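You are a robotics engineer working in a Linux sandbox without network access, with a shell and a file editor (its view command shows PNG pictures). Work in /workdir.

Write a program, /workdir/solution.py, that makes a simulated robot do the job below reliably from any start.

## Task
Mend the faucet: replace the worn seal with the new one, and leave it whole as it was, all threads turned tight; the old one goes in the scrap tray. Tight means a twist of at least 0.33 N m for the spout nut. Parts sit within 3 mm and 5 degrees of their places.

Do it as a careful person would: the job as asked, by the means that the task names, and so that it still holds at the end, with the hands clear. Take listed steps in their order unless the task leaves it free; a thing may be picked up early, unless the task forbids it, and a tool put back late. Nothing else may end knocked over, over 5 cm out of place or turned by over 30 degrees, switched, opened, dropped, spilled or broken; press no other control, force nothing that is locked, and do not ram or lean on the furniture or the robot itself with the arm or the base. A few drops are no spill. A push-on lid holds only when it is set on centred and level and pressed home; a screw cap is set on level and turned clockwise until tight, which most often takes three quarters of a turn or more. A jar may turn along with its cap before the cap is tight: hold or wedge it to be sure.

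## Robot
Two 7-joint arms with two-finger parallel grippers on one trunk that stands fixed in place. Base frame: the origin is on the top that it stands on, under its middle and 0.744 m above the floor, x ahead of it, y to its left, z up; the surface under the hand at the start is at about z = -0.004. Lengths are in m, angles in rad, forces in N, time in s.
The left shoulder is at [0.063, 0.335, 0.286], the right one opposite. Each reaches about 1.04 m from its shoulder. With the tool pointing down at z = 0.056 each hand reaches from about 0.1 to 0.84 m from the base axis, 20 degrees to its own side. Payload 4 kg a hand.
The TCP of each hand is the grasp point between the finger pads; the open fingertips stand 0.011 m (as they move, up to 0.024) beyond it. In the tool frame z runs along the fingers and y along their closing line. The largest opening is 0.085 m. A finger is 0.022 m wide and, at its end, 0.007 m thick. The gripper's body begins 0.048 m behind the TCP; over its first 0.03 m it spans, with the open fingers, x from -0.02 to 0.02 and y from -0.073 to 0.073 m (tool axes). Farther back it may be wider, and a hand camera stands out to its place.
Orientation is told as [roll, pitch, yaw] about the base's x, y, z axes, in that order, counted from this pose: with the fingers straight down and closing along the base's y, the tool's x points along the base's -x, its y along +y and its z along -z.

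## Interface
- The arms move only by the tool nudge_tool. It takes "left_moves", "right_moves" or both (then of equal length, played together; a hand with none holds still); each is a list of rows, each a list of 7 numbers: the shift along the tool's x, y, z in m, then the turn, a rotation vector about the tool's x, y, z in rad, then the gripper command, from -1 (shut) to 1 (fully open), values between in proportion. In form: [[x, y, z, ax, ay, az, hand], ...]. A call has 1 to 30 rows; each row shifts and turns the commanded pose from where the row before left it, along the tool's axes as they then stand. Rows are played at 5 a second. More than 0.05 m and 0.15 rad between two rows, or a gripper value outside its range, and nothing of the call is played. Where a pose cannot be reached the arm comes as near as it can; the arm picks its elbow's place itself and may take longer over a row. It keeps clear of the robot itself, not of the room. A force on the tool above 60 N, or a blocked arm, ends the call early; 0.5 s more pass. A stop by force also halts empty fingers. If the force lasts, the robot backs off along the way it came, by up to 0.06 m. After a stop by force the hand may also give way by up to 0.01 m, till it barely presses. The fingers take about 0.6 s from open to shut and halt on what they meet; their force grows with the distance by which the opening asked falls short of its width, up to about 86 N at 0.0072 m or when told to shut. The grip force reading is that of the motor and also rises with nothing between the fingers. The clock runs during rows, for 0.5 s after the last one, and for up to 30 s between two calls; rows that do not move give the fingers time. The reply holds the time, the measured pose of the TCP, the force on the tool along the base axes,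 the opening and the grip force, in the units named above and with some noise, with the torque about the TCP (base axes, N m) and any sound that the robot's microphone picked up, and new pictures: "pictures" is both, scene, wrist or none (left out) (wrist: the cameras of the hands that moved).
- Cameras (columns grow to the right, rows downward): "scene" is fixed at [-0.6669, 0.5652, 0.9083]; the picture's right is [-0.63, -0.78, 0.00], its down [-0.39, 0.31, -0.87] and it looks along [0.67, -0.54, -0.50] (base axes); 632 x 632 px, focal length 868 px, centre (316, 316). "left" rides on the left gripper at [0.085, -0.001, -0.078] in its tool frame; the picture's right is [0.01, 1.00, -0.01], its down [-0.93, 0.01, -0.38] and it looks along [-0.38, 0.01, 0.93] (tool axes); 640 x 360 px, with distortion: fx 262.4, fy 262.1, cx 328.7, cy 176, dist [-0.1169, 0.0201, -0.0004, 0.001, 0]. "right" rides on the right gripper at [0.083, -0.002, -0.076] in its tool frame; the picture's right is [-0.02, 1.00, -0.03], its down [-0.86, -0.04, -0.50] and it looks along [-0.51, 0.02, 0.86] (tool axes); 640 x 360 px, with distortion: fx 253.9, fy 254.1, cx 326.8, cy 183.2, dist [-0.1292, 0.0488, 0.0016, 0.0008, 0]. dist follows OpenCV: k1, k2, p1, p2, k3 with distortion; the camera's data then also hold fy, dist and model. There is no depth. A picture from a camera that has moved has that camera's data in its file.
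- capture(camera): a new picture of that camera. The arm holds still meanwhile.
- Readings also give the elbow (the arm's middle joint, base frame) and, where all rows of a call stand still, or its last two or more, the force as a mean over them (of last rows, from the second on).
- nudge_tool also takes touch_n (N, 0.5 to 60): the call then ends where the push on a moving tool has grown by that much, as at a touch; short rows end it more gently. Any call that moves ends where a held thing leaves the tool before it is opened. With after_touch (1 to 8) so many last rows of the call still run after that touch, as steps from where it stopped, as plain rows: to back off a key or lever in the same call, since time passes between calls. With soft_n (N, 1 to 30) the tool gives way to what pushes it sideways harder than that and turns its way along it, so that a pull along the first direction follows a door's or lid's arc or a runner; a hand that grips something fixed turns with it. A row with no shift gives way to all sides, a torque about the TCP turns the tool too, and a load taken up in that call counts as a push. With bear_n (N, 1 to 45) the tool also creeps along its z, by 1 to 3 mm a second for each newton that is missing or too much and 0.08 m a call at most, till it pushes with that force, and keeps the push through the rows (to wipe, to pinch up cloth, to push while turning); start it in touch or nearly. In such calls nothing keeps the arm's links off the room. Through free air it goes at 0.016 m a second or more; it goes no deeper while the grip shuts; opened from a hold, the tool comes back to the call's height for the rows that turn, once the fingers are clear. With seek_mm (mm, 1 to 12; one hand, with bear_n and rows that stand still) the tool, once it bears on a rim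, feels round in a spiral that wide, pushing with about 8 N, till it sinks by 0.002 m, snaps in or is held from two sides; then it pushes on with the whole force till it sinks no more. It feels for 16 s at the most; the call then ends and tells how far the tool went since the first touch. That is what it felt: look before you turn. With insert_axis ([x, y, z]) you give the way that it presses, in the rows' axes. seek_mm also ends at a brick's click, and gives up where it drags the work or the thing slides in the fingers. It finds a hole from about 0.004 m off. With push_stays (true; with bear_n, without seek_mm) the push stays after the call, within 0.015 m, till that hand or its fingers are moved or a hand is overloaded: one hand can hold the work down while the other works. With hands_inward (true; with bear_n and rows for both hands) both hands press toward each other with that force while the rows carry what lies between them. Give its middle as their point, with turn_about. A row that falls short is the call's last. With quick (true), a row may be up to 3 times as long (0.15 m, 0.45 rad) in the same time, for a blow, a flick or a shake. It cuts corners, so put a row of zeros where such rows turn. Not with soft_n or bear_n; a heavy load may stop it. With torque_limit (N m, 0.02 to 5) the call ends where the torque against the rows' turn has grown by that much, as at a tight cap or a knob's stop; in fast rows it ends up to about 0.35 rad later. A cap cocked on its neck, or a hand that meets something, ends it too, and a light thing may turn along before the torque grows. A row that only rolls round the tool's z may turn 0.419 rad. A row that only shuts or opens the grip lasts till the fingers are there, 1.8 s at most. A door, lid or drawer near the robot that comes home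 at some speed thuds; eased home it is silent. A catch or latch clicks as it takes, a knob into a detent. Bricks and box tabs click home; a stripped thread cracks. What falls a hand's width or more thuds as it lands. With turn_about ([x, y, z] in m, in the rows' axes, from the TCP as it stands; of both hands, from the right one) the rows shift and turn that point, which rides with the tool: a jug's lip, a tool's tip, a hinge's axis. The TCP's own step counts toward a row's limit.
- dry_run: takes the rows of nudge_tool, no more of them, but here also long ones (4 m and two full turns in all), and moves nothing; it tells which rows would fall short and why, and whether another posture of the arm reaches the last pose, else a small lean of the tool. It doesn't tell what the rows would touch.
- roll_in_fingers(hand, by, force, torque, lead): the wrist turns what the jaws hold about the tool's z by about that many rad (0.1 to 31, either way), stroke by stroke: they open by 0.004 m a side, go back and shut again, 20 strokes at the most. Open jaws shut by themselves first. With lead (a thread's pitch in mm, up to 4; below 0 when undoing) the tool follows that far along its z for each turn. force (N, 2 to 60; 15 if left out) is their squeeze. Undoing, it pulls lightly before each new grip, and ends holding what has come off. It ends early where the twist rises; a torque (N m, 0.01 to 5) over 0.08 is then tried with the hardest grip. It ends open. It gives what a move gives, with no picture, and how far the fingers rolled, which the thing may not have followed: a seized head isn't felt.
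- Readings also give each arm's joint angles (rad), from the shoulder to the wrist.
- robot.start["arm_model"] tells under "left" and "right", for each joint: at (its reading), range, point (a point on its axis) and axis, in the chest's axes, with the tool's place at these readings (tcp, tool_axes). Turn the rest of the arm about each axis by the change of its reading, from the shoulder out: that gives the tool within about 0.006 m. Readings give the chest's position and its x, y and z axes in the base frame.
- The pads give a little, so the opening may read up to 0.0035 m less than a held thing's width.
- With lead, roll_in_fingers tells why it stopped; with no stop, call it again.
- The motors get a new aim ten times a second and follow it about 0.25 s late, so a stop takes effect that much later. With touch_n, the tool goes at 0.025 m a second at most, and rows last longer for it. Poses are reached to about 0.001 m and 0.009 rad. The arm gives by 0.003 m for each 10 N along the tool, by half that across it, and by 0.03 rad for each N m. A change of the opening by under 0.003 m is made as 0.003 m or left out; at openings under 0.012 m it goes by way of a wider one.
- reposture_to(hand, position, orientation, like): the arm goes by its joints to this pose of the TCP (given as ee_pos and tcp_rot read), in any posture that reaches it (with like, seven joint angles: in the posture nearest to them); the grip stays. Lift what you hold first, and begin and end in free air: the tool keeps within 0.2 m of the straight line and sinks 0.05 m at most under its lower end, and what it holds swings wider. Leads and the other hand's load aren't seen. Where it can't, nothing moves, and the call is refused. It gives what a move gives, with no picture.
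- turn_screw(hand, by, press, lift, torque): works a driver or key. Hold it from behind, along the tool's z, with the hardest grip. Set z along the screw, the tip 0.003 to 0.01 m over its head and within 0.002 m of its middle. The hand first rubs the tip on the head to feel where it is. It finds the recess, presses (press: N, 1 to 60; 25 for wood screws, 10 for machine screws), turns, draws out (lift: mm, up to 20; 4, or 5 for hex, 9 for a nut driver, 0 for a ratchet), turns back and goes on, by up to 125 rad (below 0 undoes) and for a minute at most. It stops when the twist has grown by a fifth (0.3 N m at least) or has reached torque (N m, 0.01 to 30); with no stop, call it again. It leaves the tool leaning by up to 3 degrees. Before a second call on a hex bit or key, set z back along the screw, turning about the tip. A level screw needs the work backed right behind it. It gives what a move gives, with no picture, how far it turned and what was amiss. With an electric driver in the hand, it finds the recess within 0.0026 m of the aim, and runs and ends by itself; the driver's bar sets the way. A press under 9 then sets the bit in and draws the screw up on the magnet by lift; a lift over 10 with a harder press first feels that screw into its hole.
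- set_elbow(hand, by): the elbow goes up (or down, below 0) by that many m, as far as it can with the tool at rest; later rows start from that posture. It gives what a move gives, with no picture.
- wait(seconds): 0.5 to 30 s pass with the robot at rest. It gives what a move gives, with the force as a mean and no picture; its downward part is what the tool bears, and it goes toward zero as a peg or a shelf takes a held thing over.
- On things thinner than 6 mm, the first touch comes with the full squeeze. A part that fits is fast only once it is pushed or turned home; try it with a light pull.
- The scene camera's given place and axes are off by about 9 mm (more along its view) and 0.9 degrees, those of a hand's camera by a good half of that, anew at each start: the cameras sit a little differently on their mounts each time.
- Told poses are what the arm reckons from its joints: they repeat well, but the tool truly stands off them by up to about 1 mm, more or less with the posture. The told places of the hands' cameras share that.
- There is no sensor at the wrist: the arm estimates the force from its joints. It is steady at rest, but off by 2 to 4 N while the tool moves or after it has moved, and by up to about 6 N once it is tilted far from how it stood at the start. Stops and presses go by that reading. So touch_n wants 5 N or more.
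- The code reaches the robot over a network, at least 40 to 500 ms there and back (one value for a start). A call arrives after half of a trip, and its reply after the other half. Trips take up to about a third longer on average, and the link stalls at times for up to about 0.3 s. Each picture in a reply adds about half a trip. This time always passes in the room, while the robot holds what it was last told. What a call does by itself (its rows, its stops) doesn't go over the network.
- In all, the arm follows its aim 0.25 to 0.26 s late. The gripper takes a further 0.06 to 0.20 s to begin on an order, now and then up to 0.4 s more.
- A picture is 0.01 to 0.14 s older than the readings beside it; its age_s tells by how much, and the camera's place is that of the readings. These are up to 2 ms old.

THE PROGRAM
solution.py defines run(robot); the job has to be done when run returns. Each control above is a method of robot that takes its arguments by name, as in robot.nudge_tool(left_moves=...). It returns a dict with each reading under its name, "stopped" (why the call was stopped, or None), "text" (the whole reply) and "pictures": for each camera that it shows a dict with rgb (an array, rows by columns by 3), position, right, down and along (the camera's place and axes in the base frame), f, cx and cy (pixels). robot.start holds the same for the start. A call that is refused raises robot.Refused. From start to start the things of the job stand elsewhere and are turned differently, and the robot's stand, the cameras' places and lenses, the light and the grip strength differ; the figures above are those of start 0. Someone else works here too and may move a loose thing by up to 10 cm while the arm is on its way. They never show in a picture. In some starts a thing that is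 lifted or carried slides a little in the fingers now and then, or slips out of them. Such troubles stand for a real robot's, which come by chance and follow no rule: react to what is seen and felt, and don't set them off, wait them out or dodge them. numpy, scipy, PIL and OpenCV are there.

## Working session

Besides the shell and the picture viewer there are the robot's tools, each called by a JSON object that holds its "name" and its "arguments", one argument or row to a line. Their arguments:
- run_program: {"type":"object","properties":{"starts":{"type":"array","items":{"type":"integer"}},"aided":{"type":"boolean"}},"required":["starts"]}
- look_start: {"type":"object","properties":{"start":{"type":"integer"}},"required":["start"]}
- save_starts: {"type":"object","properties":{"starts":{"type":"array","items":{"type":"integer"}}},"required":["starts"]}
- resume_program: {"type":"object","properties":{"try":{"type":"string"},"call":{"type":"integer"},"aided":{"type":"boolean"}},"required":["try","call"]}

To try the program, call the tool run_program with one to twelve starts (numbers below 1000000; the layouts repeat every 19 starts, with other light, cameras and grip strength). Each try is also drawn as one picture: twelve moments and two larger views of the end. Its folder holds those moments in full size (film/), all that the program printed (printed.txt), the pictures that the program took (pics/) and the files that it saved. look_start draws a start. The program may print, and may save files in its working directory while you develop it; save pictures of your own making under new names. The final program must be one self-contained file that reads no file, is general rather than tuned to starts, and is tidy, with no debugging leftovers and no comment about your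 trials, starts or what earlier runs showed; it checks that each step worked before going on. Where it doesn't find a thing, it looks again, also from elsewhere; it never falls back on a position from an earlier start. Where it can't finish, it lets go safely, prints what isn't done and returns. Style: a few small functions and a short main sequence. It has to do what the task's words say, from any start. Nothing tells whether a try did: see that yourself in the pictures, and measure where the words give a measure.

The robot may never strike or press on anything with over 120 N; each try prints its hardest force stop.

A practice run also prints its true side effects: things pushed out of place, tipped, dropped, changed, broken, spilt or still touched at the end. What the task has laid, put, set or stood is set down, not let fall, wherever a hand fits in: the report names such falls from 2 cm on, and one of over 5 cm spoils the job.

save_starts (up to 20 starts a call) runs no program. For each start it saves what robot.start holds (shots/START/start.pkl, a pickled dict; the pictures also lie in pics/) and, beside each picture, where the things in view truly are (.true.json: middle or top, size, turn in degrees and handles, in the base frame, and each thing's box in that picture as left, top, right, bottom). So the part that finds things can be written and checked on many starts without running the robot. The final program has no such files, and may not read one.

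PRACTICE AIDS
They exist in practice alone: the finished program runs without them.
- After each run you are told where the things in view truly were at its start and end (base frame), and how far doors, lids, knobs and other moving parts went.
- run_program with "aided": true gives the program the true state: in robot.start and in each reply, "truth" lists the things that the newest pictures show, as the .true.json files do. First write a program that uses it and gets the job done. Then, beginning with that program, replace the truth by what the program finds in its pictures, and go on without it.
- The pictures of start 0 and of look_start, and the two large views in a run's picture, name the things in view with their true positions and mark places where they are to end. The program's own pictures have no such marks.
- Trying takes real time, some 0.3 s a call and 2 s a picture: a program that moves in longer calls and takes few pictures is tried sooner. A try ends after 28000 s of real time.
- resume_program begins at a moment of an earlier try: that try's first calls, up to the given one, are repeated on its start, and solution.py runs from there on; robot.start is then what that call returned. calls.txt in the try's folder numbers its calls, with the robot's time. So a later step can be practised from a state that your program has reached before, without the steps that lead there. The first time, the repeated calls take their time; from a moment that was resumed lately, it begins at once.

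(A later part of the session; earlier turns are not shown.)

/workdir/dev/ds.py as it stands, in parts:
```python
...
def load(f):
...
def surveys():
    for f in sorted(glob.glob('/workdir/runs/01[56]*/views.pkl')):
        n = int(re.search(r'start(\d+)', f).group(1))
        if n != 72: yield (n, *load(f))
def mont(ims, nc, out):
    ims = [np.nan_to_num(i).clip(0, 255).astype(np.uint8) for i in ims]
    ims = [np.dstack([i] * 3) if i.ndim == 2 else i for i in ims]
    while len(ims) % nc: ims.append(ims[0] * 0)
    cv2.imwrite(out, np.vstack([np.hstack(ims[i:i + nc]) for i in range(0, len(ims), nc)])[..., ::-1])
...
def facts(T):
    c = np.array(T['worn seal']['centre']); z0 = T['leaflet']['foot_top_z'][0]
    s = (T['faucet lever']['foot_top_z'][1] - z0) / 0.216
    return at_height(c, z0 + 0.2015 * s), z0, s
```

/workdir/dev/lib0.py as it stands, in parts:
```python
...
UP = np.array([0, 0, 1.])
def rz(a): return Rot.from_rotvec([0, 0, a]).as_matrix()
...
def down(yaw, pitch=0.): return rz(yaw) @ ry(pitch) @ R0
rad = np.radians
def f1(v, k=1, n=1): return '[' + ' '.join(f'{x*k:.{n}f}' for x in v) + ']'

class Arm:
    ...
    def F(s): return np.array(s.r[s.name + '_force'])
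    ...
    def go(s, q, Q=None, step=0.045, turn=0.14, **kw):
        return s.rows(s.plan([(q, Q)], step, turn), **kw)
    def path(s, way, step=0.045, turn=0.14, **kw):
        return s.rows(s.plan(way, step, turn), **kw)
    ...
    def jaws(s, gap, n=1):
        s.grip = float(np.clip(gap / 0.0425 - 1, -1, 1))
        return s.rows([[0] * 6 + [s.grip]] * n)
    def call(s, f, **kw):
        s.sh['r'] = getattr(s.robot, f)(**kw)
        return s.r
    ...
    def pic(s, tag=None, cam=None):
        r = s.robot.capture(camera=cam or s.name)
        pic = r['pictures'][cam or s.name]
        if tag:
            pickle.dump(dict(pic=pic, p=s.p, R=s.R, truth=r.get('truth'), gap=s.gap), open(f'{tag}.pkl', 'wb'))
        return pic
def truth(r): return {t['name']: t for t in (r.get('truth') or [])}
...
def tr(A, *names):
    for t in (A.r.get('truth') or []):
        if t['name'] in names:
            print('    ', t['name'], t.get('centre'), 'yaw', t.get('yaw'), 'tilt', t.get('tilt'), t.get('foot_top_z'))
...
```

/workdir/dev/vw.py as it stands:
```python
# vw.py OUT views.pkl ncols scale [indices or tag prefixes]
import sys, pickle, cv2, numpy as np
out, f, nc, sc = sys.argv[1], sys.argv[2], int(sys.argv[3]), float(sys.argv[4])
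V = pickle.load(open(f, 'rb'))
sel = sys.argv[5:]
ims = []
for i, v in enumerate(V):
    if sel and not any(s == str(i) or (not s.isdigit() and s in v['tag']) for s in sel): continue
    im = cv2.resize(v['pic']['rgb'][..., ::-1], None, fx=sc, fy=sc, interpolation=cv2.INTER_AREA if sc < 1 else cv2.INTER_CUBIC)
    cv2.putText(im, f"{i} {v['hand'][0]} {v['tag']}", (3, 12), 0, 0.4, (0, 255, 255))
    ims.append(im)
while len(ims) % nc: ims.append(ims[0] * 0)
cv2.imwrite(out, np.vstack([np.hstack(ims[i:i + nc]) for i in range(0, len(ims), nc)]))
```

View /workdir/v/a.png

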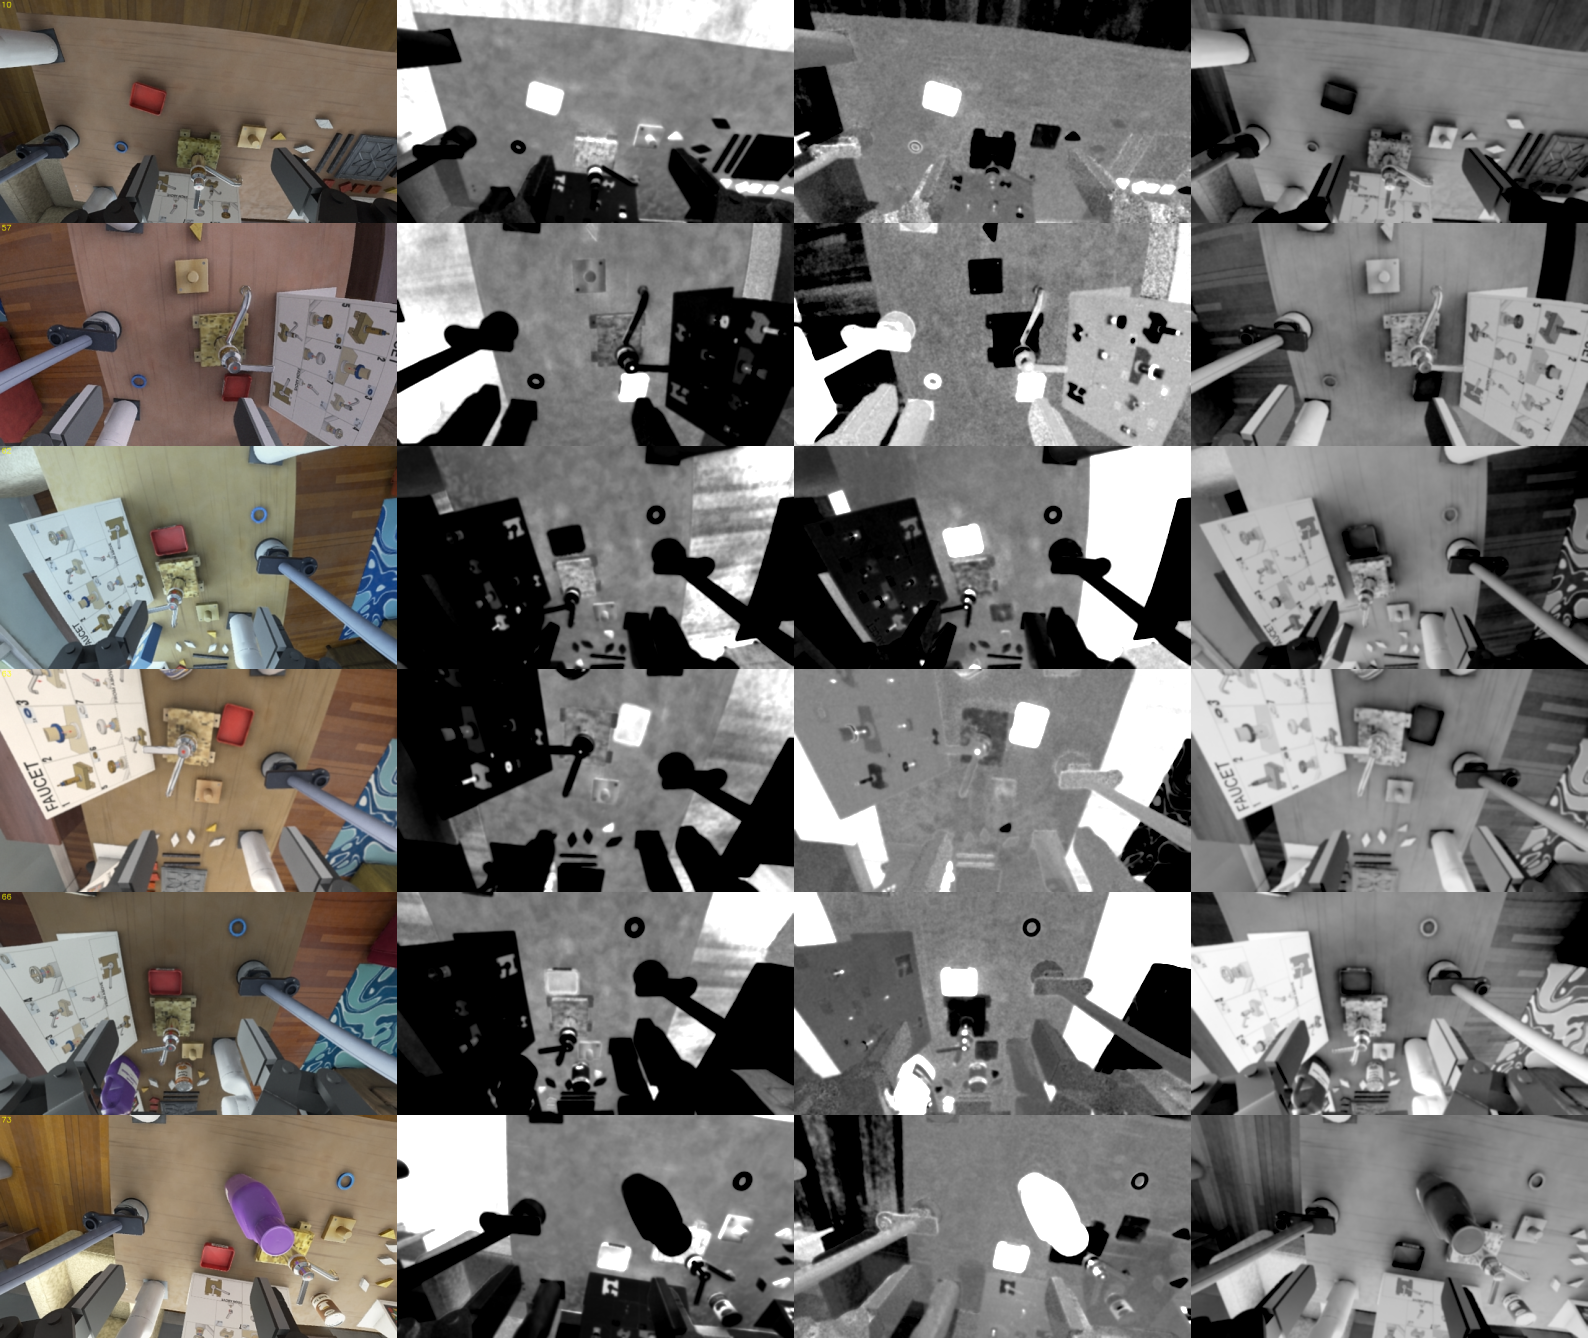

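```bash
cd /workdir
tail -42 runs/009_start0/calls.txt | cut -c1-70 | head -24; cut -c1-140 runs/009_start0/printed.txt | sed -n 5,30p
```

```text
196 457.7 s nudge_tool
197 459.4 s nudge_tool
198 459.4 s dry_run
199 459.5 s dry_run
200 459.5 s dry_run
201 460.5 s nudge_tool
202 464.6 s nudge_tool
203 464.6 s capture
204 467.6 s nudge_tool
205 468.3 s nudge_tool
206 469.3 s nudge_tool
207 469.3 s capture
208 471.1 s nudge_tool
209 474.2 s nudge_tool
210 474.3 s capture
211 476.5 s nudge_tool
212 477.8 s nudge_tool
213 479.1 s nudge_tool
214 480.9 s nudge_tool
215 482.6 s nudge_tool
216 483.4 s nudge_tool
217 484.1 s nudge_tool
218 484.9 s nudge_tool
219 485.6 s nudge_tool
[over] t=464.6 r p=[117.8 -189.3 59.8] e=[-0.1 -0.3 0.2] er=[-4 1 0] F=[0.9 1.2 -2.0] T=[-0.25 0.15 0.21] gap=70.0 ff=0 [0.31 0.72 -0.41 2.3
[touch] t=467.6 r p=[117.6 -189.4 15.2] e=[-0.3 -0.4 0.6] er=[-3 -1 1] F=[1.2 -1.3 -1.0] T=[0.07 0.31 0.09] gap=70.0 ff=0 [0.35 0.87 -0.36 2
[ 0.1179 -0.189   0.0196]
[at] t=468.3 r p=[117.5 -189.4 19.4] e=[-0.4 -0.4 -0.2] er=[-4 -1 -1] F=[-0.8 0.2 -1.8] T=[0.00 0.07 0.39] gap=70.0 ff=0   
[grip] t=469.3 r p=[117.6 -189.2 19.3] e=[-0.3 -0.2 -0.3] er=[-4 -1 -1] F=[-0.8 0.3 -2.1] T=[-0.01 0.12 0.39] gap=51.9 ff=1   
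     new seal [0.112, -0.19, 0.001] yaw 77.0 tilt 0 [-0.004, 0.006]
     new seal [0.112, -0.19, 0.251] yaw 77.0 tilt 0 [0.246, 0.256]
[above] t=474.2 r p=[371.8 4.1 218.5] e=[0.5 0.0 0.1] er=[1 3 -1] F=[0.4 0.2 0.5] T=[0.11 -0.05 0.11] gap=51.9 ff=0 [0.18 0.35 -0.29 2.02 -0
     new seal [0.371, 0.01, 0.199] yaw -18.0 tilt 0 [0.194, 0.204]
[down] t=476.5 r p=[370.5 4.1 183.4] e=[-0.8 0.0 -0.0] er=[-1 1 1] F=[0.3 0.4 -1.2] T=[0.09 -0.22 0.21] gap=51.9 ff=0   
     new seal [0.37, 0.01, 0.164] yaw -18.0 tilt 0 [0.159, 0.169]
[down] t=477.8 r p=[370.2 3.3 163.0] e=[-1.1 -0.8 -0.4] er=[-1 2 2] F=[0.2 0.5 -0.4] T=[0.02 -0.24 0.09] gap=51.9 ff=1   
     new seal [0.37, 0.009, 0.144] yaw -18.0 tilt 0 [0.139, 0.149]
[down] t=479.1 r p=[371.0 3.4 144.0] e=[-0.3 -0.7 0.6] er=[-1 -0 -0] F=[2.8 1.7 0.3] T=[0.05 0.14 0.43] gap=51.9 ff=1   
     new seal [0.37, 0.009, 0.125] yaw -19.0 tilt 1 [0.12, 0.13]
[down] t=480.9 r p=[371.0 3.3 113.7] e=[-0.3 -0.8 0.3] er=[-1 1 1] F=[-0.2 1.1 0.5] T=[-0.04 -0.25 0.09] gap=51.9 ff=1   
     new seal [0.37, 0.009, 0.095] yaw -19.0 tilt 0 [0.09, 0.1]
[down] t=482.6 r p=[370.9 2.9 86.6] e=[-0.4 -1.2 0.2] er=[-1 1 1] F=[1.1 1.1 -1.0] T=[0.20 -0.06 0.28] gap=51.9 ff=1   
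     new seal [0.37, 0.009, 0.068] yaw -20.0 tilt 0 [0.063, 0.073]
[press] t=483.4 r p=[371.1 2.9 84.7] e=[-0.2 -1.2 0.3] er=[-1 1 1] F=[0.7 0.8 -0.7] T=[0.01 -0.11 0.29] gap=51.9 ff=1   
     new seal [0.37, 0.009, 0.066] yaw -20.0 tilt 0 [0.061, 0.071]
[press] t=484.1 r p=[371.2 2.9 82.9] e=[-0.1 -1.2 0.5] er=[-1 1 3] F=[1.4 0.9 0.7] T=[0.10 -0.04 0.30] gap=51.9 ff=1   
     new seal [0.37, 0.009, 0.065] yaw -19.0 tilt 0 [0.06, 0.07]
[press] t=484.9 r p=[371.2 2.7 80.8] e=[-0.1 -1.4 0.4] er=[-1 1 1] F=[1.5 1.3 0.8] T=[0.00 -0.05 0.28] gap=51.9 ff=1   
     new seal [0.37, 0.009, 0.065] yaw -19.0 tilt 0 [0.06, 0.07]
[press] t=485.6 r p=[371.3 2.5 78.9] e=[-0.0 -1.6 0.5] er=[-3 1 1] F=[1.3 0.8 0.6] T=[0.00 -0.04 0.23] gap=51.9 ff=1   
```

```bash
cd /workdir; cat > dev/e13.py <<'E'
def run(robot):
    sh = {}
    L, Rr = Arm(robot, 'left', sh), Arm(robot, 'right', sh)
    Rr.grip = 0.0515 / 0.0425 - 1
    c = np.array([0.3706, 0.0095, 0]); s = c + [0, 0, 0.065]
    R = down(rad(95), rad(-38))
    p = s - UP * 0.0045 - rz(rad(95)) @ [0.002, 0, 0] - R @ [0.011, 0, 0.0205]
    def st(tag):
        t = truth(Rr.r)['new seal']
        print(tag, 'rel', f1(np.array(t['centre']) - Rr.p, 1e3), 'c', f1(np.array(t['centre']) - c, 1e3), 'tilt', t['tilt'], 'e', f1(Rr.p - Rr.cp, 1e3), 'F', f1(Rr.F))
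    Rr.go(p + UP * 0.115); st('above')
    for k, o in enumerate([(0.0015, 0), (0, 0.0015), (0, -0.0015), (-0.003, 0), (0, 0.003), (0, -0.003), (0.005, 0), (0, 0.005)]):
        o = np.array([*o, 0])
        Rr.go(p + o + UP * 0.105, step=0.01)
        Rr.go(p + o + UP * 0.088, step=0.004); st(f'{o[:2]*1e3} a')
        Rr.go(p + o + UP * 0.07, step=0.004); st('   b')
        if k > 2: Rr.pic(f't{k}')
        Rr.go(p + UP * 0.07); Rr.go(p + UP * 0.115, step=0.01); st('   up')
E
cat dev/lib0.py dev/e13.py > solution.py
```

```text
(no output)
```

{"name": "resume_program", "arguments": {
  "try": "009_start0",
  "call": 209,
  "aided": true
}}

```text
start 0: the program ran to its end; ended at 526 s after 46 calls; force stops 0; side effects: faucet spout is still touched; picture: runs/017_start0/film.png
truly, at the start (base frame, m): new seal middle [0.112, -0.19, 0.001], turned 76.0 degrees; spout middle [0.378, 0.083, 0.109], turned 85.0 degrees; slip ring middle [0.371, 0.01, 0.13], turned -80.0 degrees; spout nut middle [0.371, 0.01, 0.142], turned -80.0 degrees; trim dome middle [0.371, 0.01, 0.159], turned -80.0 degrees; faucet lever middle [0.404, 0.016, 0.191], turned -80.0 degrees; worn seal middle [0.371, 0.01, 0.065], turned -80.0 degrees; scrap tray top [0.465, -0.177, -0.001], turned -86.0 degrees; leaflet middle [0.67, -0.024, 0.135], turned -77.0 degrees
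truly, at the end (base frame, m): new seal middle [0.37, 0.01, 0.065], turned -13.0 degrees; spout middle [0.347, 0.283, 0.264], turned 86.0 degrees; slip ring middle [0.29, -0.13, 0.0], turned -77.0 degrees; spout nut middle [0.2, -0.061, 0.002], turned -75.0 degrees; trim dome middle [0.2, 0.04, 0.004], turned -86.0 degrees; faucet lever middle [0.423, 0.265, 0.006], turned -82.0 degrees; worn seal middle [0.464, -0.177, 0.004], turned -90.0 degrees; scrap tray top [0.462, -0.177, -0.001], turned -86.0 degrees; scrap tray middle [0.462, -0.177, 0.008], turned -86.0 degrees; yellow triangle tile middle [0.256, 0.309, 0.002], turned 90.0 degrees; leaflet middle [0.67, -0.024, 0.135], turned -77.0 degrees; white diamond tile middle [0.256, 0.423, 0.002], turned -106.0 degrees; white diamond tile middle [0.311, 0.461, 0.002], turned -85.0 degrees; white diamond tile middle [0.368, 0.465, 0.002], turned -70.0 degrees; white diamond tile middle [0.143, 0.433, 0.002], turned -55.0 degrees; black liner tile middle [0.241, 0.52, 0.002], turned 22.0 degrees
above rel [-1.0 5.6 -18.6] c [-1.6 -0.5 179.0] tilt 0 e [-1.1 -0.2 -0.8] F [2.2 1.1 0.5]
[1.5 0. ] a rel [-0.8 5.4 -19.7] c [-0.6 -0.5 151.0] tilt 0 e [-1.8 0.0 -0.7] F [-0.1 0.5 -0.3]
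   b rel [-1.2 5.7 -18.8] c [-0.6 -0.5 134.0] tilt 1 e [-1.4 -0.3 -0.6] F [1.4 0.6 -0.3]
   up rel [0.8 7.1 -133.2] c [-0.6 0.5 65.0] tilt 0 e [-1.9 -0.7 -0.2] F [-0.7 0.0 -1.7]
[0.  1.5] a rel [0.3 5.4 -105.8] c [-0.6 0.5 65.0] tilt 0 e [-1.4 -0.5 -0.6] F [-0.3 2.6 0.1]
   b rel [0.1 5.2 -87.6] c [-0.6 0.5 65.0] tilt 0 e [-1.2 -0.3 -0.8] F [0.9 0.6 2.1]
   up rel [0.3 6.9 -133.2] c [-0.6 0.5 65.0] tilt 0 e [-1.4 -0.5 -0.2] F [0.4 0.2 -1.3]
[ 0.  -1.5] a rel [-0.2 7.8 -106.1] c [-0.6 0.5 65.0] tilt 0 e [-0.9 0.1 -0.3] F [0.2 0.4 -0.7]
   b rel [-0.1 8.6 -87.5] c [-0.6 0.5 65.0] tilt 0 e [-1.0 -0.7 -0.9] F [-0.3 0.4 0.0]
   up rel [0.3 6.6 -132.6] c [-0.6 0.5 65.0] tilt 0 e [-1.4 -0.2 -0.8] F [0.7 3.0 -0.8]
[-3.  0.] a rel [3.0 7.3 -105.5] c [-0.6 0.5 65.0] tilt 0 e [-1.1 -0.9 -0.9] F [1.1 0.5 0.4]
   b rel [3.1 7.1 -87.7] c [-0.6 0.5 65.0] tilt 0 e [-1.2 -0.7 -0.7] F [-0.6 1.9 0.3]
   up rel [0.0 7.5 -133.1] c [-0.6 0.5 65.0] tilt 0 e [-1.1 -1.1 -0.3] F [0.5 1.6 -0.9]
[0. 3.] a rel [-0.5 4.7 -105.6] c [-0.6 0.5 65.0] tilt 0 e [-0.6 -1.3 -0.8] F [0.6 2.3 0.4]
   b rel [0.0 4.1 -87.6] c [-0.6 0.5 65.0] tilt 0 e [-1.1 -0.7 -0.8] F [0.7 2.5 0.2]
   up rel [0.5 7.6 -132.8] c [-0.6 0.5 65.0] tilt 0 e [-1.6 -1.2 -0.6] F [0.2 1.4 -0.6]
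[ 0. -3.] a rel [-0.2 10.2 -105.4] c [-0.6 0.5 65.0] tilt 0 e [-0.9 -0.8 -1.0] F [1.0 2.6 -0.3]
   b rel [-0.5 10.5 -87.8] c [-0.6 0.5 65.0] tilt 0 e [-0.6 -1.1 -0.6] F [-0.4 2.3 -0.9]
   up rel [-0.2 7.3 -133.4] c [-0.6 0.5 65.0] tilt 0 e [-0.9 -0.9 -0.0] F [1.7 0.3 -1.0]
[5. 0.] a rel [-4.8 7.5 -106.1] c [-0.6 0.5 65.0] tilt 0 e [-1.3 -1.1 -0.3] F [0.9 2.4 -0.6]
   b rel [-5.2 7.9 -87.5] c [-0.6 0.5 65.0] tilt 0 e [-0.9 -1.5 -0.9] F [-0.2 1.3 0.4]
   up rel [-0.2 7.8 -133.2] c [-0.6 0.5 65.0] tilt 0 e [-0.9 -1.4 -0.2] F [0.2 -0.1 -1.0]
[0. 5.] a rel [0.1 3.3 -105.6] c [-0.6 0.5 65.0] tilt 0 e [-1.2 -1.9 -0.8] F [-0.3 0.3 -0.1]
   b rel [0.0 2.6 -88.0] c [-0.6 0.5 65.0] tilt 0 e [-1.1 -1.2 -0.4] F [1.8 0.9 0.6]
   up rel [0.3 8.1 -132.8] c [-0.6 0.5 65.0] tilt 0 e [-1.4 -1.7 -0.6] F [0.1 0.9 -2.0]
```

```bash
cd /workdir; cat > dev/e13.py <<'E'
def run(robot):
    sh = {}
    L, Rr = Arm(robot, 'left', sh), Arm(robot, 'right', sh)
    Rr.grip = 0.0515 / 0.0425 - 1
    c = np.array([0.3705, 0.0098, 0]); s = c + [0, 0, 0.065]
    R = down(rad(95), rad(-38))
    p = s - UP * 0.0045 - rz(rad(95)) @ [0.002, 0, 0] - R @ [0.011, 0, 0.0205]
    def st(tag):
        t = truth(Rr.r)['new seal']
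        print(tag, f1(np.array(t['centre']) - Rr.p, 1e3, 0), 't%d' % t['tilt'], 'g%.1f' % (Rr.gap * 1e3), 'Fz%.0f' % Rr.F[2], end=' | ')
    def exact(q):
        Rr.go(q, step=0.02)
        for _ in range(3):
            e = q - Rr.p
            if np.abs(e[:2]).max() < 0.0003: break
            Rr.go(Rr.cp + e)
        print('e', f1((Rr.p - q)[:2], 1e3), end=' ')
    for k, (o, g, g2) in enumerate([((2, 0), 51.5, 48), ((0, 2), 51.5, 50.5), ((0, -2), 51.5, 51), ((-3.2, 0), 51.5, 46), ((0, 3.2), 51.5, 49.5), ((0, 0), 50.5, 48), ((0, 0), 49.5, 48), ((0, 1.5), 48, 48), ((0, -3.2), 51.5, 48)]):
        print(o, g, end=': ')
        o = np.array([*o, 0]) / 1e3
        Rr.jaws(0.044)
        exact(p + o + UP * 0.1); st('firm')
        Rr.jaws(g / 1e3); st('relaxed')
        Rr.go(Rr.cp - UP * 0.03, step=0.003); st('in')
        Rr.pic(f't{k}')
        Rr.go(Rr.cp - o); Rr.go(Rr.cp - UP * 0.07, step=0.008); st('down')
        Rr.jaws(0.062)
        if truth(Rr.r)['new seal']['centre'][2] > 0.07: print('stuck'); tr(Rr, 'new seal'); return
        exact(p); Rr.jaws(g2 / 1e3); st(f'\n    grip {g2}')
        Rr.go(Rr.cp + UP * 0.04, step=0.007); st('mid')
        Rr.go(Rr.cp + UP * 0.06, step=0.007); st('up'); print()
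        if truth(Rr.r)['new seal']['centre'][2] < 0.1:
            Rr.jaws(0.062); exact(p); Rr.jaws(0.048); Rr.go(Rr.cp + UP * 0.1, step=0.007); st('  again'); print()
E
cat dev/lib0.py dev/e13.py > solution.py
```

```text
(no output)
```

{"name": "resume_program", "arguments": {
  "try": "009_start0",
  "call": 209,
  "aided": true
}}

```text
start 0: the program ran to its end; ended at 504 s after 27 calls; force stops 1, the hardest at 74 N; side effects: faucet spout is still touched; picture: runs/018_start0/film.png
truly, at the start (base frame, m): new seal middle [0.112, -0.19, 0.001], turned 76.0 degrees; spout middle [0.378, 0.083, 0.109], turned 85.0 degrees; slip ring middle [0.371, 0.01, 0.13], turned -80.0 degrees; spout nut middle [0.371, 0.01, 0.142], turned -80.0 degrees; trim dome middle [0.371, 0.01, 0.159], turned -80.0 degrees; faucet lever middle [0.404, 0.016, 0.191], turned -80.0 degrees; worn seal middle [0.371, 0.01, 0.065], turned -80.0 degrees; scrap tray top [0.465, -0.177, -0.001], turned -86.0 degrees; leaflet middle [0.67, -0.024, 0.135], turned -77.0 degrees
truly, at the end (base frame, m): new seal middle [0.368, 0.01, 0.145], turned -5.0 degrees; spout middle [0.347, 0.283, 0.264], turned 86.0 degrees; slip ring middle [0.29, -0.13, 0.0], turned -77.0 degrees; spout nut middle [0.2, -0.061, 0.002], turned -75.0 degrees; trim dome middle [0.2, 0.04, 0.004], turned -86.0 degrees; faucet lever middle [0.423, 0.265, 0.006], turned -82.0 degrees; worn seal middle [0.464, -0.177, 0.004], turned -90.0 degrees; scrap tray top [0.462, -0.177, -0.001], turned -86.0 degrees; scrap tray middle [0.462, -0.177, 0.008], turned -86.0 degrees; yellow triangle tile middle [0.256, 0.309, 0.002], turned 90.0 degrees; leaflet middle [0.67, -0.024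, 0.135], turned -77.0 degrees; white diamond tile middle [0.256, 0.423, 0.002], turned -106.0 degrees; white diamond tile middle [0.311, 0.461, 0.002], turned -85.0 degrees; white diamond tile middle [0.143, 0.433, 0.002], turned -55.0 degrees; black liner tile middle [0.241, 0.52, 0.002], turned 22.0 degrees; yellow triangle tile middle [0.433, 0.542, 0.002], turned -107.0 degrees
(2, 0) 51.5: e [-1.3 -0.1] firm [-1 6 -20] t1 g42.0 Fz-0 | relaxed [-1 5 -19] t1 g51.7 Fz-0 | in [-0 5 -3] t11 g51.9 Fz-1 | down [-1 5 5] t0 g51.9 Fz2 | e [-0.0 0.2] 
    grip 48 [-0 6 -18] t0 g49.9 Fz-0 | mid [-0 6 -19] t3 g49.9 Fz-13 | up [-2 8 -39] t23 g48.4 Fz-2 | 
(0, 2) 51.5: e [0.8 -0.3] firm [-3 6 -40] t23 g44.4 Fz-2 | relaxed [-3 7 -40] t23 g51.3 Fz-2 | in [-2 4 -16] t28 g51.7 Fz13 | down [-1 3 -12] t24 g54.3 Fz1 | stuck
     new seal [0.368, 0.01, 0.145] yaw -5.0 tilt 24 [0.13, 0.161]
```

```bash
cd /workdir; python - <<'E'
import pickle,cv2,numpy as np
ims=[]
for f in ['runs/018_start0/t0.pkl','runs/018_start0/t1.pkl','runs/009_start0/e3.pkl','runs/008_start0/d0.pkl','runs/008_start0/d1.pkl','runs/009_start0/e1.pkl']:
    im=pickle.load(open(f,'rb'))['pic']['rgb'][70:330,200:460,::-1]
    ims.append(cv2.resize(im,None,fx=2,fy=2,interpolation=cv2.INTER_CUBIC))
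cv2.imwrite('v/a.png',np.vstack([np.hstack(ims[:3]),np.hstack(ims[3:])]))
E
cut -c1-130 runs/008_start0/printed.txt | head -24
```

```text
[at] t=435.7 r p=[371.5 4.6 82.8] e=[0.2 0.5 -0.6] er=[5 -3 0] F=[0.3 -0.2 -0.8] T=[0.20 -0.12 0.15] gap=70.4 ff=0   
[grip] t=436.8 r p=[371.5 4.8 83.0] e=[0.2 0.7 -0.4] er=[5 -3 0] F=[0.4 -0.3 -0.9] T=[0.22 -0.11 0.17] gap=54.3 ff=0   
[grip] t=438.1 r p=[371.1 4.8 83.0] e=[-0.2 0.7 -0.4] er=[5 -1 2] F=[-0.9 -0.7 -1.3] T=[0.38 -0.08 0.12] gap=51.7 ff=2   
[grip] t=439.0 r p=[371.1 4.7 83.0] e=[-0.2 0.6 -0.4] er=[5 -1 1] F=[-0.2 -0.5 -1.2] T=[0.32 -0.01 0.11] gap=51.3 ff=29   
[pull] t=439.8 r p=[371.1 4.7 83.1] e=[-0.2 0.6 -3.3] er=[5 -1 1] F=[0.3 0.0 -11.0] T=[0.40 -0.15 0.18] gap=51.3 ff=28   
     worn seal [0.371, 0.01, 0.065] yaw -80.0 tilt 0 [0.06, 0.07]
[pull] t=440.6 r p=[371.4 4.6 83.6] e=[0.1 0.5 -5.8] er=[-0 -0 -0] F=[0.3 -1.7 -21.0] T=[0.24 -0.10 0.14] gap=51.3 ff=29   
     worn seal [0.371, 0.01, 0.066] yaw -80.0 tilt 0 [0.06, 0.071]
[pull] t=441.3 r p=[371.2 4.8 86.8] e=[-0.1 0.7 -5.6] er=[-0 -0 -0] F=[-1.0 -2.0 -20.4] T=[-0.21 -0.09 0.06] gap=51.3 ff=28   
     worn seal [0.371, 0.01, 0.069] yaw -80.0 tilt 0 [0.064, 0.074]
[pull] t=442.1 r p=[371.0 5.7 91.5] e=[-0.3 1.6 -3.9] er=[4 0 3] F=[-1.5 -0.7 -17.0] T=[0.15 -0.13 0.15] gap=51.3 ff=27   
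     worn seal [0.37, 0.011, 0.073] yaw -80.0 tilt 0 [0.068, 0.078]
[pull] t=442.8 r p=[371.0 5.5 92.7] e=[-0.3 1.4 -5.7] er=[4 0 2] F=[-0.8 0.8 -20.1] T=[0.15 -0.18 0.08] gap=51.3 ff=28   
     worn seal [0.37, 0.011, 0.075] yaw -80.0 tilt 0 [0.07, 0.08]
[pull] t=444.4 r p=[371.1 5.6 128.5] e=[-0.2 1.5 -4.9] er=[2 2 3] F=[1.5 2.9 -16.5] T=[-0.13 0.00 -0.01] gap=51.3 ff=27   
     worn seal [0.37, 0.011, 0.11] yaw -80.0 tilt 0 [0.105, 0.115]
[pull] t=445.9 r p=[370.9 5.8 167.4] e=[-0.4 1.7 -1.0] er=[7 -1 3] F=[1.1 4.5 -8.5] T=[0.19 -0.24 0.17] gap=49.5 ff=16   
     worn seal [0.37, 0.012, 0.149] yaw -79.0 tilt 0 [0.144, 0.154]
[pull] t=447.4 r p=[370.9 3.6 202.9] e=[-0.4 -0.5 -0.5] er=[6 -2 2] F=[0.4 0.6 -1.7] T=[0.20 -0.10 0.19] gap=48.0 ff=4   
     worn seal [0.37, 0.01, 0.184] yaw -79.0 tilt 0 [0.179, 0.189]
[pull] t=449.0 r p=[371.1 3.2 237.1] e=[-0.2 -0.9 -1.3] er=[5 -1 1] F=[0.0 1.4 -0.7] T=[-0.12 -0.17 0.09] gap=48.0 ff=4   
     worn seal [0.371, 0.009, 0.218] yaw -79.0 tilt 0 [0.213, 0.224]
[over tray] t=451.6 r p=[464.4 -183.5 61.0] e=[-0.1 -0.6 -1.4] er=[7 1 3] F=[0.0 3.0 0.8] T=[-0.35 -0.13 0.13] gap=48.0 ff=4 [-0.2
[tray] t=455.2 r p=[464.7 -182.5 22.9] e=[0.0 0.0 0.0] er=[0 0 0] F=[1.0 0.2 2.6] T=[-0.25 -0.08 0.36] gap=48.0 ff=4  stopped in r
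```

View /workdir/v/a.png

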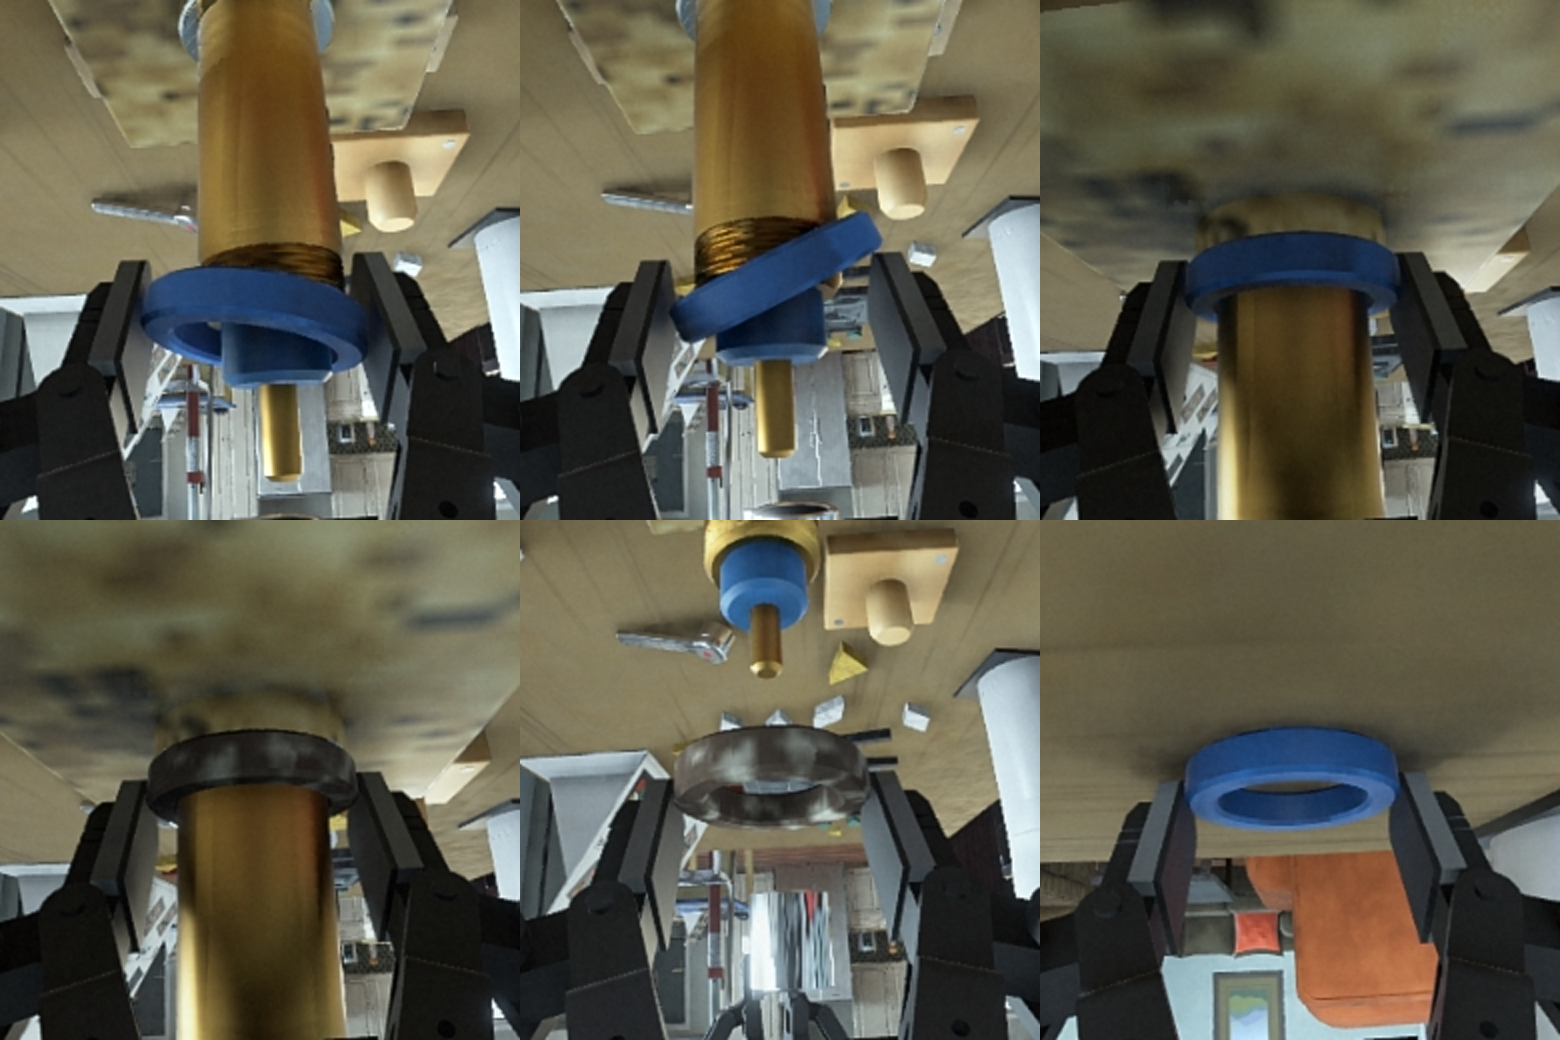

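```bash
cd /workdir; cat > dev/e13.py <<'E'
def run(robot):
    sh = {}
    L, Rr = Arm(robot, 'left', sh), Arm(robot, 'right', sh)
    Rr.grip = 0.0515 / 0.0425 - 1
    p0 = Rr.cp.copy()
    def e(): return f1(Rr.p - p0, 1e3)
    for ax in range(2):
        o = []
        for d in [0.5] * 6 + [-0.5] * 12 + [0.5] * 6:
            Rr.go(Rr.cp + np.eye(3)[ax] * d / 1e3); o.append('%.1f>%.1f' % ((Rr.cp - p0)[ax] * 1e3, (Rr.p - p0)[ax] * 1e3))
        print(ax, *o)
    for i in range(3): Rr.call('wait', seconds=1); print('wait', e(), end=' ')
    print()
    for step in (0.04, 0.01, 0.003, 0.01, 0.003):
        Rr.go(p0 + UP * 0.03); a = f1(Rr.p - Rr.cp, 1e3); Rr.go(p0, step=step); b = e(); Rr.call('wait', seconds=1); print(step, a, b, e())
    for d in ([1, 0, 0], [-1, 0, 0], [0, 1, 0], [0, -1, 0]):
        Rr.go(p0 + np.array(d) * 0.01); Rr.go(p0); a = e()
        Rr.path([(p0 + 0.002 * (1 - k / 12) * np.array([np.cos(k * 1.57), np.sin(k * 1.57), 0]), None) for k in range(13)])
        print(d, a, 'dither', e())
E
cat dev/lib0.py dev/e13.py > solution.py
```

```text
(no output)
```

{"name": "resume_program", "arguments": {
  "try": "009_start0",
  "call": 209,
  "aided": true
}}

```text
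start 0: the program ran to its end; ended at 553 s after 78 calls; force stops 0; side effects: faucet seal is still touched; faucet spout is still touched; picture: runs/019_start0/film.png
truly, at the start (base frame, m): new seal middle [0.112, -0.19, 0.001], turned 76.0 degrees; spout middle [0.378, 0.083, 0.109], turned 85.0 degrees; slip ring middle [0.371, 0.01, 0.13], turned -80.0 degrees; spout nut middle [0.371, 0.01, 0.142], turned -80.0 degrees; trim dome middle [0.371, 0.01, 0.159], turned -80.0 degrees; faucet lever middle [0.404, 0.016, 0.191], turned -80.0 degrees; worn seal middle [0.371, 0.01, 0.065], turned -80.0 degrees; scrap tray top [0.465, -0.177, -0.001], turned -86.0 degrees; leaflet middle [0.67, -0.024, 0.135], turned -77.0 degrees
truly, at the end (base frame, m): new seal middle [0.37, 0.009, 0.2], turned -18.0 degrees; spout middle [0.347, 0.283, 0.264], turned 86.0 degrees; slip ring middle [0.29, -0.13, 0.0], turned -77.0 degrees; spout nut middle [0.2, -0.061, 0.002], turned -75.0 degrees; trim dome middle [0.2, 0.04, 0.004], turned -86.0 degrees; faucet lever middle [0.423, 0.265, 0.006], turned -82.0 degrees; worn seal middle [0.464, -0.177, 0.004], turned -90.0 degrees; scrap tray top [0.462, -0.177, -0.001], turned -86.0 degrees; yellow triangle tile middle [0.256, 0.309, 0.002], turned 90.0 degrees; scrap tray middle [0.462, -0.177, 0.008], turned -86.0 degrees; leaflet middle [0.67, -0.024, 0.135], turned -77.0 degrees; white diamond tile middle [0.256, 0.423, 0.002], turned -106.0 degrees; white diamond tile middle [0.311, 0.461, 0.002], turned -85.0 degrees; white diamond tile middle [0.143, 0.433, 0.002], turned -55.0 degrees; black liner tile middle [0.241, 0.52, 0.002], turned 22.0 degrees
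0 0.5>-0.6 1.0>-0.7 1.5>-0.7 2.0>0.9 2.5>0.9 3.0>0.9 2.5>0.9 2.0>0.9 1.5>0.9 1.0>-0.6 0.5>-0.6 0.0>-0.6 -0.5>-1.8 -1.0>-1.8 -1.5>-3.5 -2.0>-3.3 -2.5>-3.4 -3.0>-4.5 -2.5>-4.1 -2.0>-3.5 -1.5>-2.4 -1.0>-2.6 -0.5>-2.1 0.0>-1.2
1 0.5>1.3 1.0>1.2 1.5>1.2 2.0>2.4 2.5>2.3 3.0>2.3 2.5>2.3 2.0>2.3 1.5>0.8 1.0>0.9 0.5>0.9 -0.0>-0.6 -0.5>-0.4 -1.0>-0.4 -1.5>-2.0 -2.0>-1.8 -2.5>-1.8 -3.0>-3.4 -2.5>-2.5 -2.0>-1.8 -1.5>-1.9 -1.0>-0.1 -0.5>-0.3 -0.0>-0.3
wait [-1.4 -0.3 -0.6] wait [-1.4 -0.3 -0.6] wait [-1.4 -0.3 -0.6] 
0.04 [-1.6 -0.4 -0.4] [-1.3 -0.2 -0.5] [-1.3 -0.2 -0.5]
0.01 [-1.6 -0.1 -0.6] [-1.2 0.1 -0.7] [-1.3 0.1 -0.3]
0.003 [-1.4 0.0 0.3] [-1.6 0.0 -0.6] [-1.6 0.0 -0.4]
0.01 [-1.5 -0.6 -0.6] [-1.5 -0.2 -0.7] [-1.6 -0.3 -0.4]
0.003 [-1.4 -0.9 -0.2] [-1.7 -0.6 -0.4] [-1.5 -0.6 -0.1]
[1, 0, 0] [-1.5 -1.0 -0.7] dither [-1.8 -0.9 0.0]
[-1, 0, 0] [-1.8 -0.3 0.2] dither [-2.2 -1.2 -0.3]
[0, 1, 0] [-2.3 -0.9 0.4] dither [-1.8 -1.3 0.2]
[0, -1, 0] [-1.6 -0.8 -0.2] dither [-1.5 -0.8 0.2]
```

```bash
cd /workdir; cat > dev/e13.py <<'E'
def run(robot):
    sh = {}
    L, Rr = Arm(robot, 'left', sh), Arm(robot, 'right', sh)
    Rr.grip = 0.0515 / 0.0425 - 1
    p0 = Rr.cp.copy(); q0 = Rr.q
    for ax in (0, 2):
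        for d in [0.4] * 9 + [-0.4] * 9:
            Rr.go(Rr.cp + np.eye(3)[ax] * d / 1e3); print('%.1f' % ((Rr.cp - p0)[ax] * 1e3), f1(Rr.p - p0, 1e3), f1(Rr.q - q0, 1e3, 0))
E
cat dev/lib0.py dev/e13.py > solution.py
```

```text
(no output)
```

{"name": "resume_program", "arguments": {
  "try": "009_start0",
  "call": 209
}}

```text
start 0: the program ran to its end; ended at 501 s after 36 calls; force stops 0; side effects: faucet seal is still touched; faucet spout is still touched; picture: runs/020_start0/film.png
truly, at the start (base frame, m): new seal middle [0.112, -0.19, 0.001], turned 76.0 degrees; spout middle [0.378, 0.083, 0.109], turned 85.0 degrees; slip ring middle [0.371, 0.01, 0.13], turned -80.0 degrees; spout nut middle [0.371, 0.01, 0.142], turned -80.0 degrees; trim dome middle [0.371, 0.01, 0.159], turned -80.0 degrees; faucet lever middle [0.404, 0.016, 0.191], turned -80.0 degrees; worn seal middle [0.371, 0.01, 0.065], turned -80.0 degrees; scrap tray top [0.465, -0.177, -0.001], turned -86.0 degrees; leaflet middle [0.67, -0.024, 0.135], turned -77.0 degrees
truly, at the end (base frame, m): new seal middle [0.37, 0.01, 0.199], turned -18.0 degrees; spout middle [0.347, 0.283, 0.264], turned 86.0 degrees; slip ring middle [0.29, -0.13, 0.0], turned -77.0 degrees; spout nut middle [0.2, -0.061, 0.002], turned -75.0 degrees; trim dome middle [0.2, 0.04, 0.004], turned -86.0 degrees; faucet lever middle [0.423, 0.265, 0.006], turned -82.0 degrees; worn seal middle [0.464, -0.177, 0.004], turned -90.0 degrees; scrap tray top [0.462, -0.177, -0.001], turned -86.0 degrees; yellow triangle tile middle [0.256, 0.309, 0.002], turned 90.0 degrees; scrap tray middle [0.462, -0.177, 0.008], turned -86.0 degrees; leaflet middle [0.67, -0.024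, 0.135], turned -77.0 degrees; white diamond tile middle [0.256, 0.423, 0.002], turned -106.0 degrees; white diamond tile middle [0.311, 0.461, 0.002], turned -85.0 degrees; white diamond tile middle [0.143, 0.433, 0.002], turned -55.0 degrees; black liner tile middle [0.241, 0.52, 0.002], turned 22.0 degrees
0.4 [-0.6 0.3 -0.7] [3 0 0 0 3 -1 0]
0.8 [-0.7 0.2 -0.9] [3 0 0 2 1 -1 0]
1.2 [-0.7 0.2 -0.8] [3 0 0 2 1 -1 0]
1.6 [1.0 0.2 -0.7] [3 2 0 -4 5 0 -2]
2.0 [0.2 0.3 -0.7] [3 2 0 -2 3 -1 -2]
2.4 [1.1 -0.4 -0.6] [1 2 1 -4 5 0 0]
2.8 [1.6 0.7 -1.0] [3 4 1 -5 5 0 -2]
3.2 [1.7 0.6 -1.0] [3 4 1 -5 5 0 -2]
3.6 [1.7 0.6 -0.9] [3 4 1 -5 5 0 -2]
3.2 [1.7 0.6 -0.9] [3 4 1 -5 5 0 -2]
2.8 [1.7 0.6 -0.9] [3 4 1 -5 5 0 -2]
2.4 [1.7 0.6 -0.9] [3 4 1 -5 5 0 -2]
2.0 [0.4 0.2 -0.7] [3 2 0 -2 3 -1 0]
1.6 [0.4 0.2 -0.6] [3 2 0 -2 3 -1 0]
1.2 [0.4 0.2 -0.6] [3 2 0 -2 3 -1 0]
0.8 [-1.2 0.2 -1.1] [3 0 -2 3 1 -3 0]
0.4 [-1.1 0.2 -1.0] [3 0 -2 2 1 -3 0]
0.0 [-1.1 0.2 -1.0] [3 0 -2 3 1 -3 0]
0.4 [-1.1 0.0 0.1] [3 -2 0 2 3 -1 -2]
0.8 [-1.1 0.0 0.1] [3 -2 0 2 3 -1 -2]
1.2 [-1.1 0.0 0.1] [3 -2 0 2 3 -1 -2]
1.6 [-1.2 0.0 1.1] [3 -3 0 0 5 2 -5]
2.0 [-1.2 0.0 1.0] [3 -3 0 0 5 2 -5]
2.4 [-1.1 0.1 1.8] [5 -5 1 -2 7 4 -7]
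2.8 [-1.1 0.1 1.7] [3 -5 1 -2 7 4 -7]
3.2 [-1.1 0.1 1.7] [3 -5 1 -2 7 4 -7]
3.6 [-0.9 0.1 2.8] [5 -7 1 -4 8 7 -10]
3.2 [-0.9 0.1 2.7] [5 -7 1 -4 8 7 -10]
2.8 [-1.2 0.2 1.4] [3 -5 1 -2 5 4 -7]
2.4 [-1.2 0.2 1.5] [3 -5 1 -2 5 4 -7]
2.0 [-1.2 0.2 1.5] [3 -5 1 -2 5 4 -7]
1.6 [-1.2 0.0 0.5] [3 -3 0 0 3 0 -4]
1.2 [-1.2 0.0 0.7] [3 -3 0 0 3 0 -4]
0.8 [-1.2 0.0 0.7] [3 -3 0 0 3 0 -4]
0.4 [-0.9 0.1 -0.4] [3 0 0 2 1 -1 0]
0.0 [-0.9 0.1 -0.3] [3 -2 0 2 1 -1 0]
```

```bash
cd /workdir
cat > dev/e13.py <<'E'
def run(robot):
    sh = {}
    L, Rr = Arm(robot, 'left', sh), Arm(robot, 'right', sh)
    Rr.grip = 0.0515 / 0.0425 - 1
    c = np.array([0.3705, 0.0098, 0]); s = c + [0, 0, 0.065]
    R = down(rad(95), rad(-38))
    off = - UP * 0.0045 - rz(rad(95)) @ [0.002, 0, 0] - R @ [0.011, 0, 0.0205]
    p = s + off
    def seal(): return np.array(truth(Rr.r)['new seal']['centre'])
    def st(tag):
        print(tag, f1(seal() - Rr.p + off, 1e3, 0), 't%d' % truth(Rr.r)['new seal']['tilt'], 'at', f1((Rr.p - p)[:2], 1e3), end=' | ')
    def free(q, step=0.04):
        Rr.go(q, R, step=step); Rr.cp = Rr.cp + 0.5 * (Rr.p - Rr.cp)
    for k, (o, g) in enumerate([((1, 0), 51.5), ((-1, 0), 51.5), ((2, 0), 51.5), ((-2, 0), 51.5), ((0, 1.5), 51.5), ((0, -1.5), 51.5), ((0, 2.7), 51.5), ((0, -2.7), 51.5), ((0, 0), 50.5), ((0, 0), 49.5), ((0, 0), 52.3), ((0, 0), 53)]):
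        print(o, g, end=': ')
        o = np.array([*o, 0]) / 1e3
        free(p + o + UP * 0.115); free(p + o + UP * 0.105); free(p + o + UP * 0.094, 0.004)
        if g != 51.5: Rr.jaws(0.045); Rr.jaws(g / 1e3)
        st('g%.1f' % (Rr.gap * 1e3))
        Rr.go(Rr.cp - UP * 0.012, step=0.002); st('in')
        Rr.go(Rr.cp + UP * 0.012, step=0.003); st('out'); print()
        if seal()[2] < 0.14: return
        if np.abs(seal() - Rr.p + off).max() > 0.0016 or truth(Rr.r)['new seal']['tilt'] > 3:
            t = np.array([0.36, -0.25, 0.001]) + off
            free(p + UP * 0.16); free(t + UP * 0.22); free(t + UP * 0.01); Rr.go(t); Rr.jaws(0.064)
            t[:2] = (seal() + off)[:2]; free(t + UP * 0.004); Rr.go(t); Rr.jaws(0.0515)
            free(t + UP * 0.22); free(p + UP * 0.16)
E
cat dev/lib0.py dev/e13.py > solution.py
```

```text
(no output)
```

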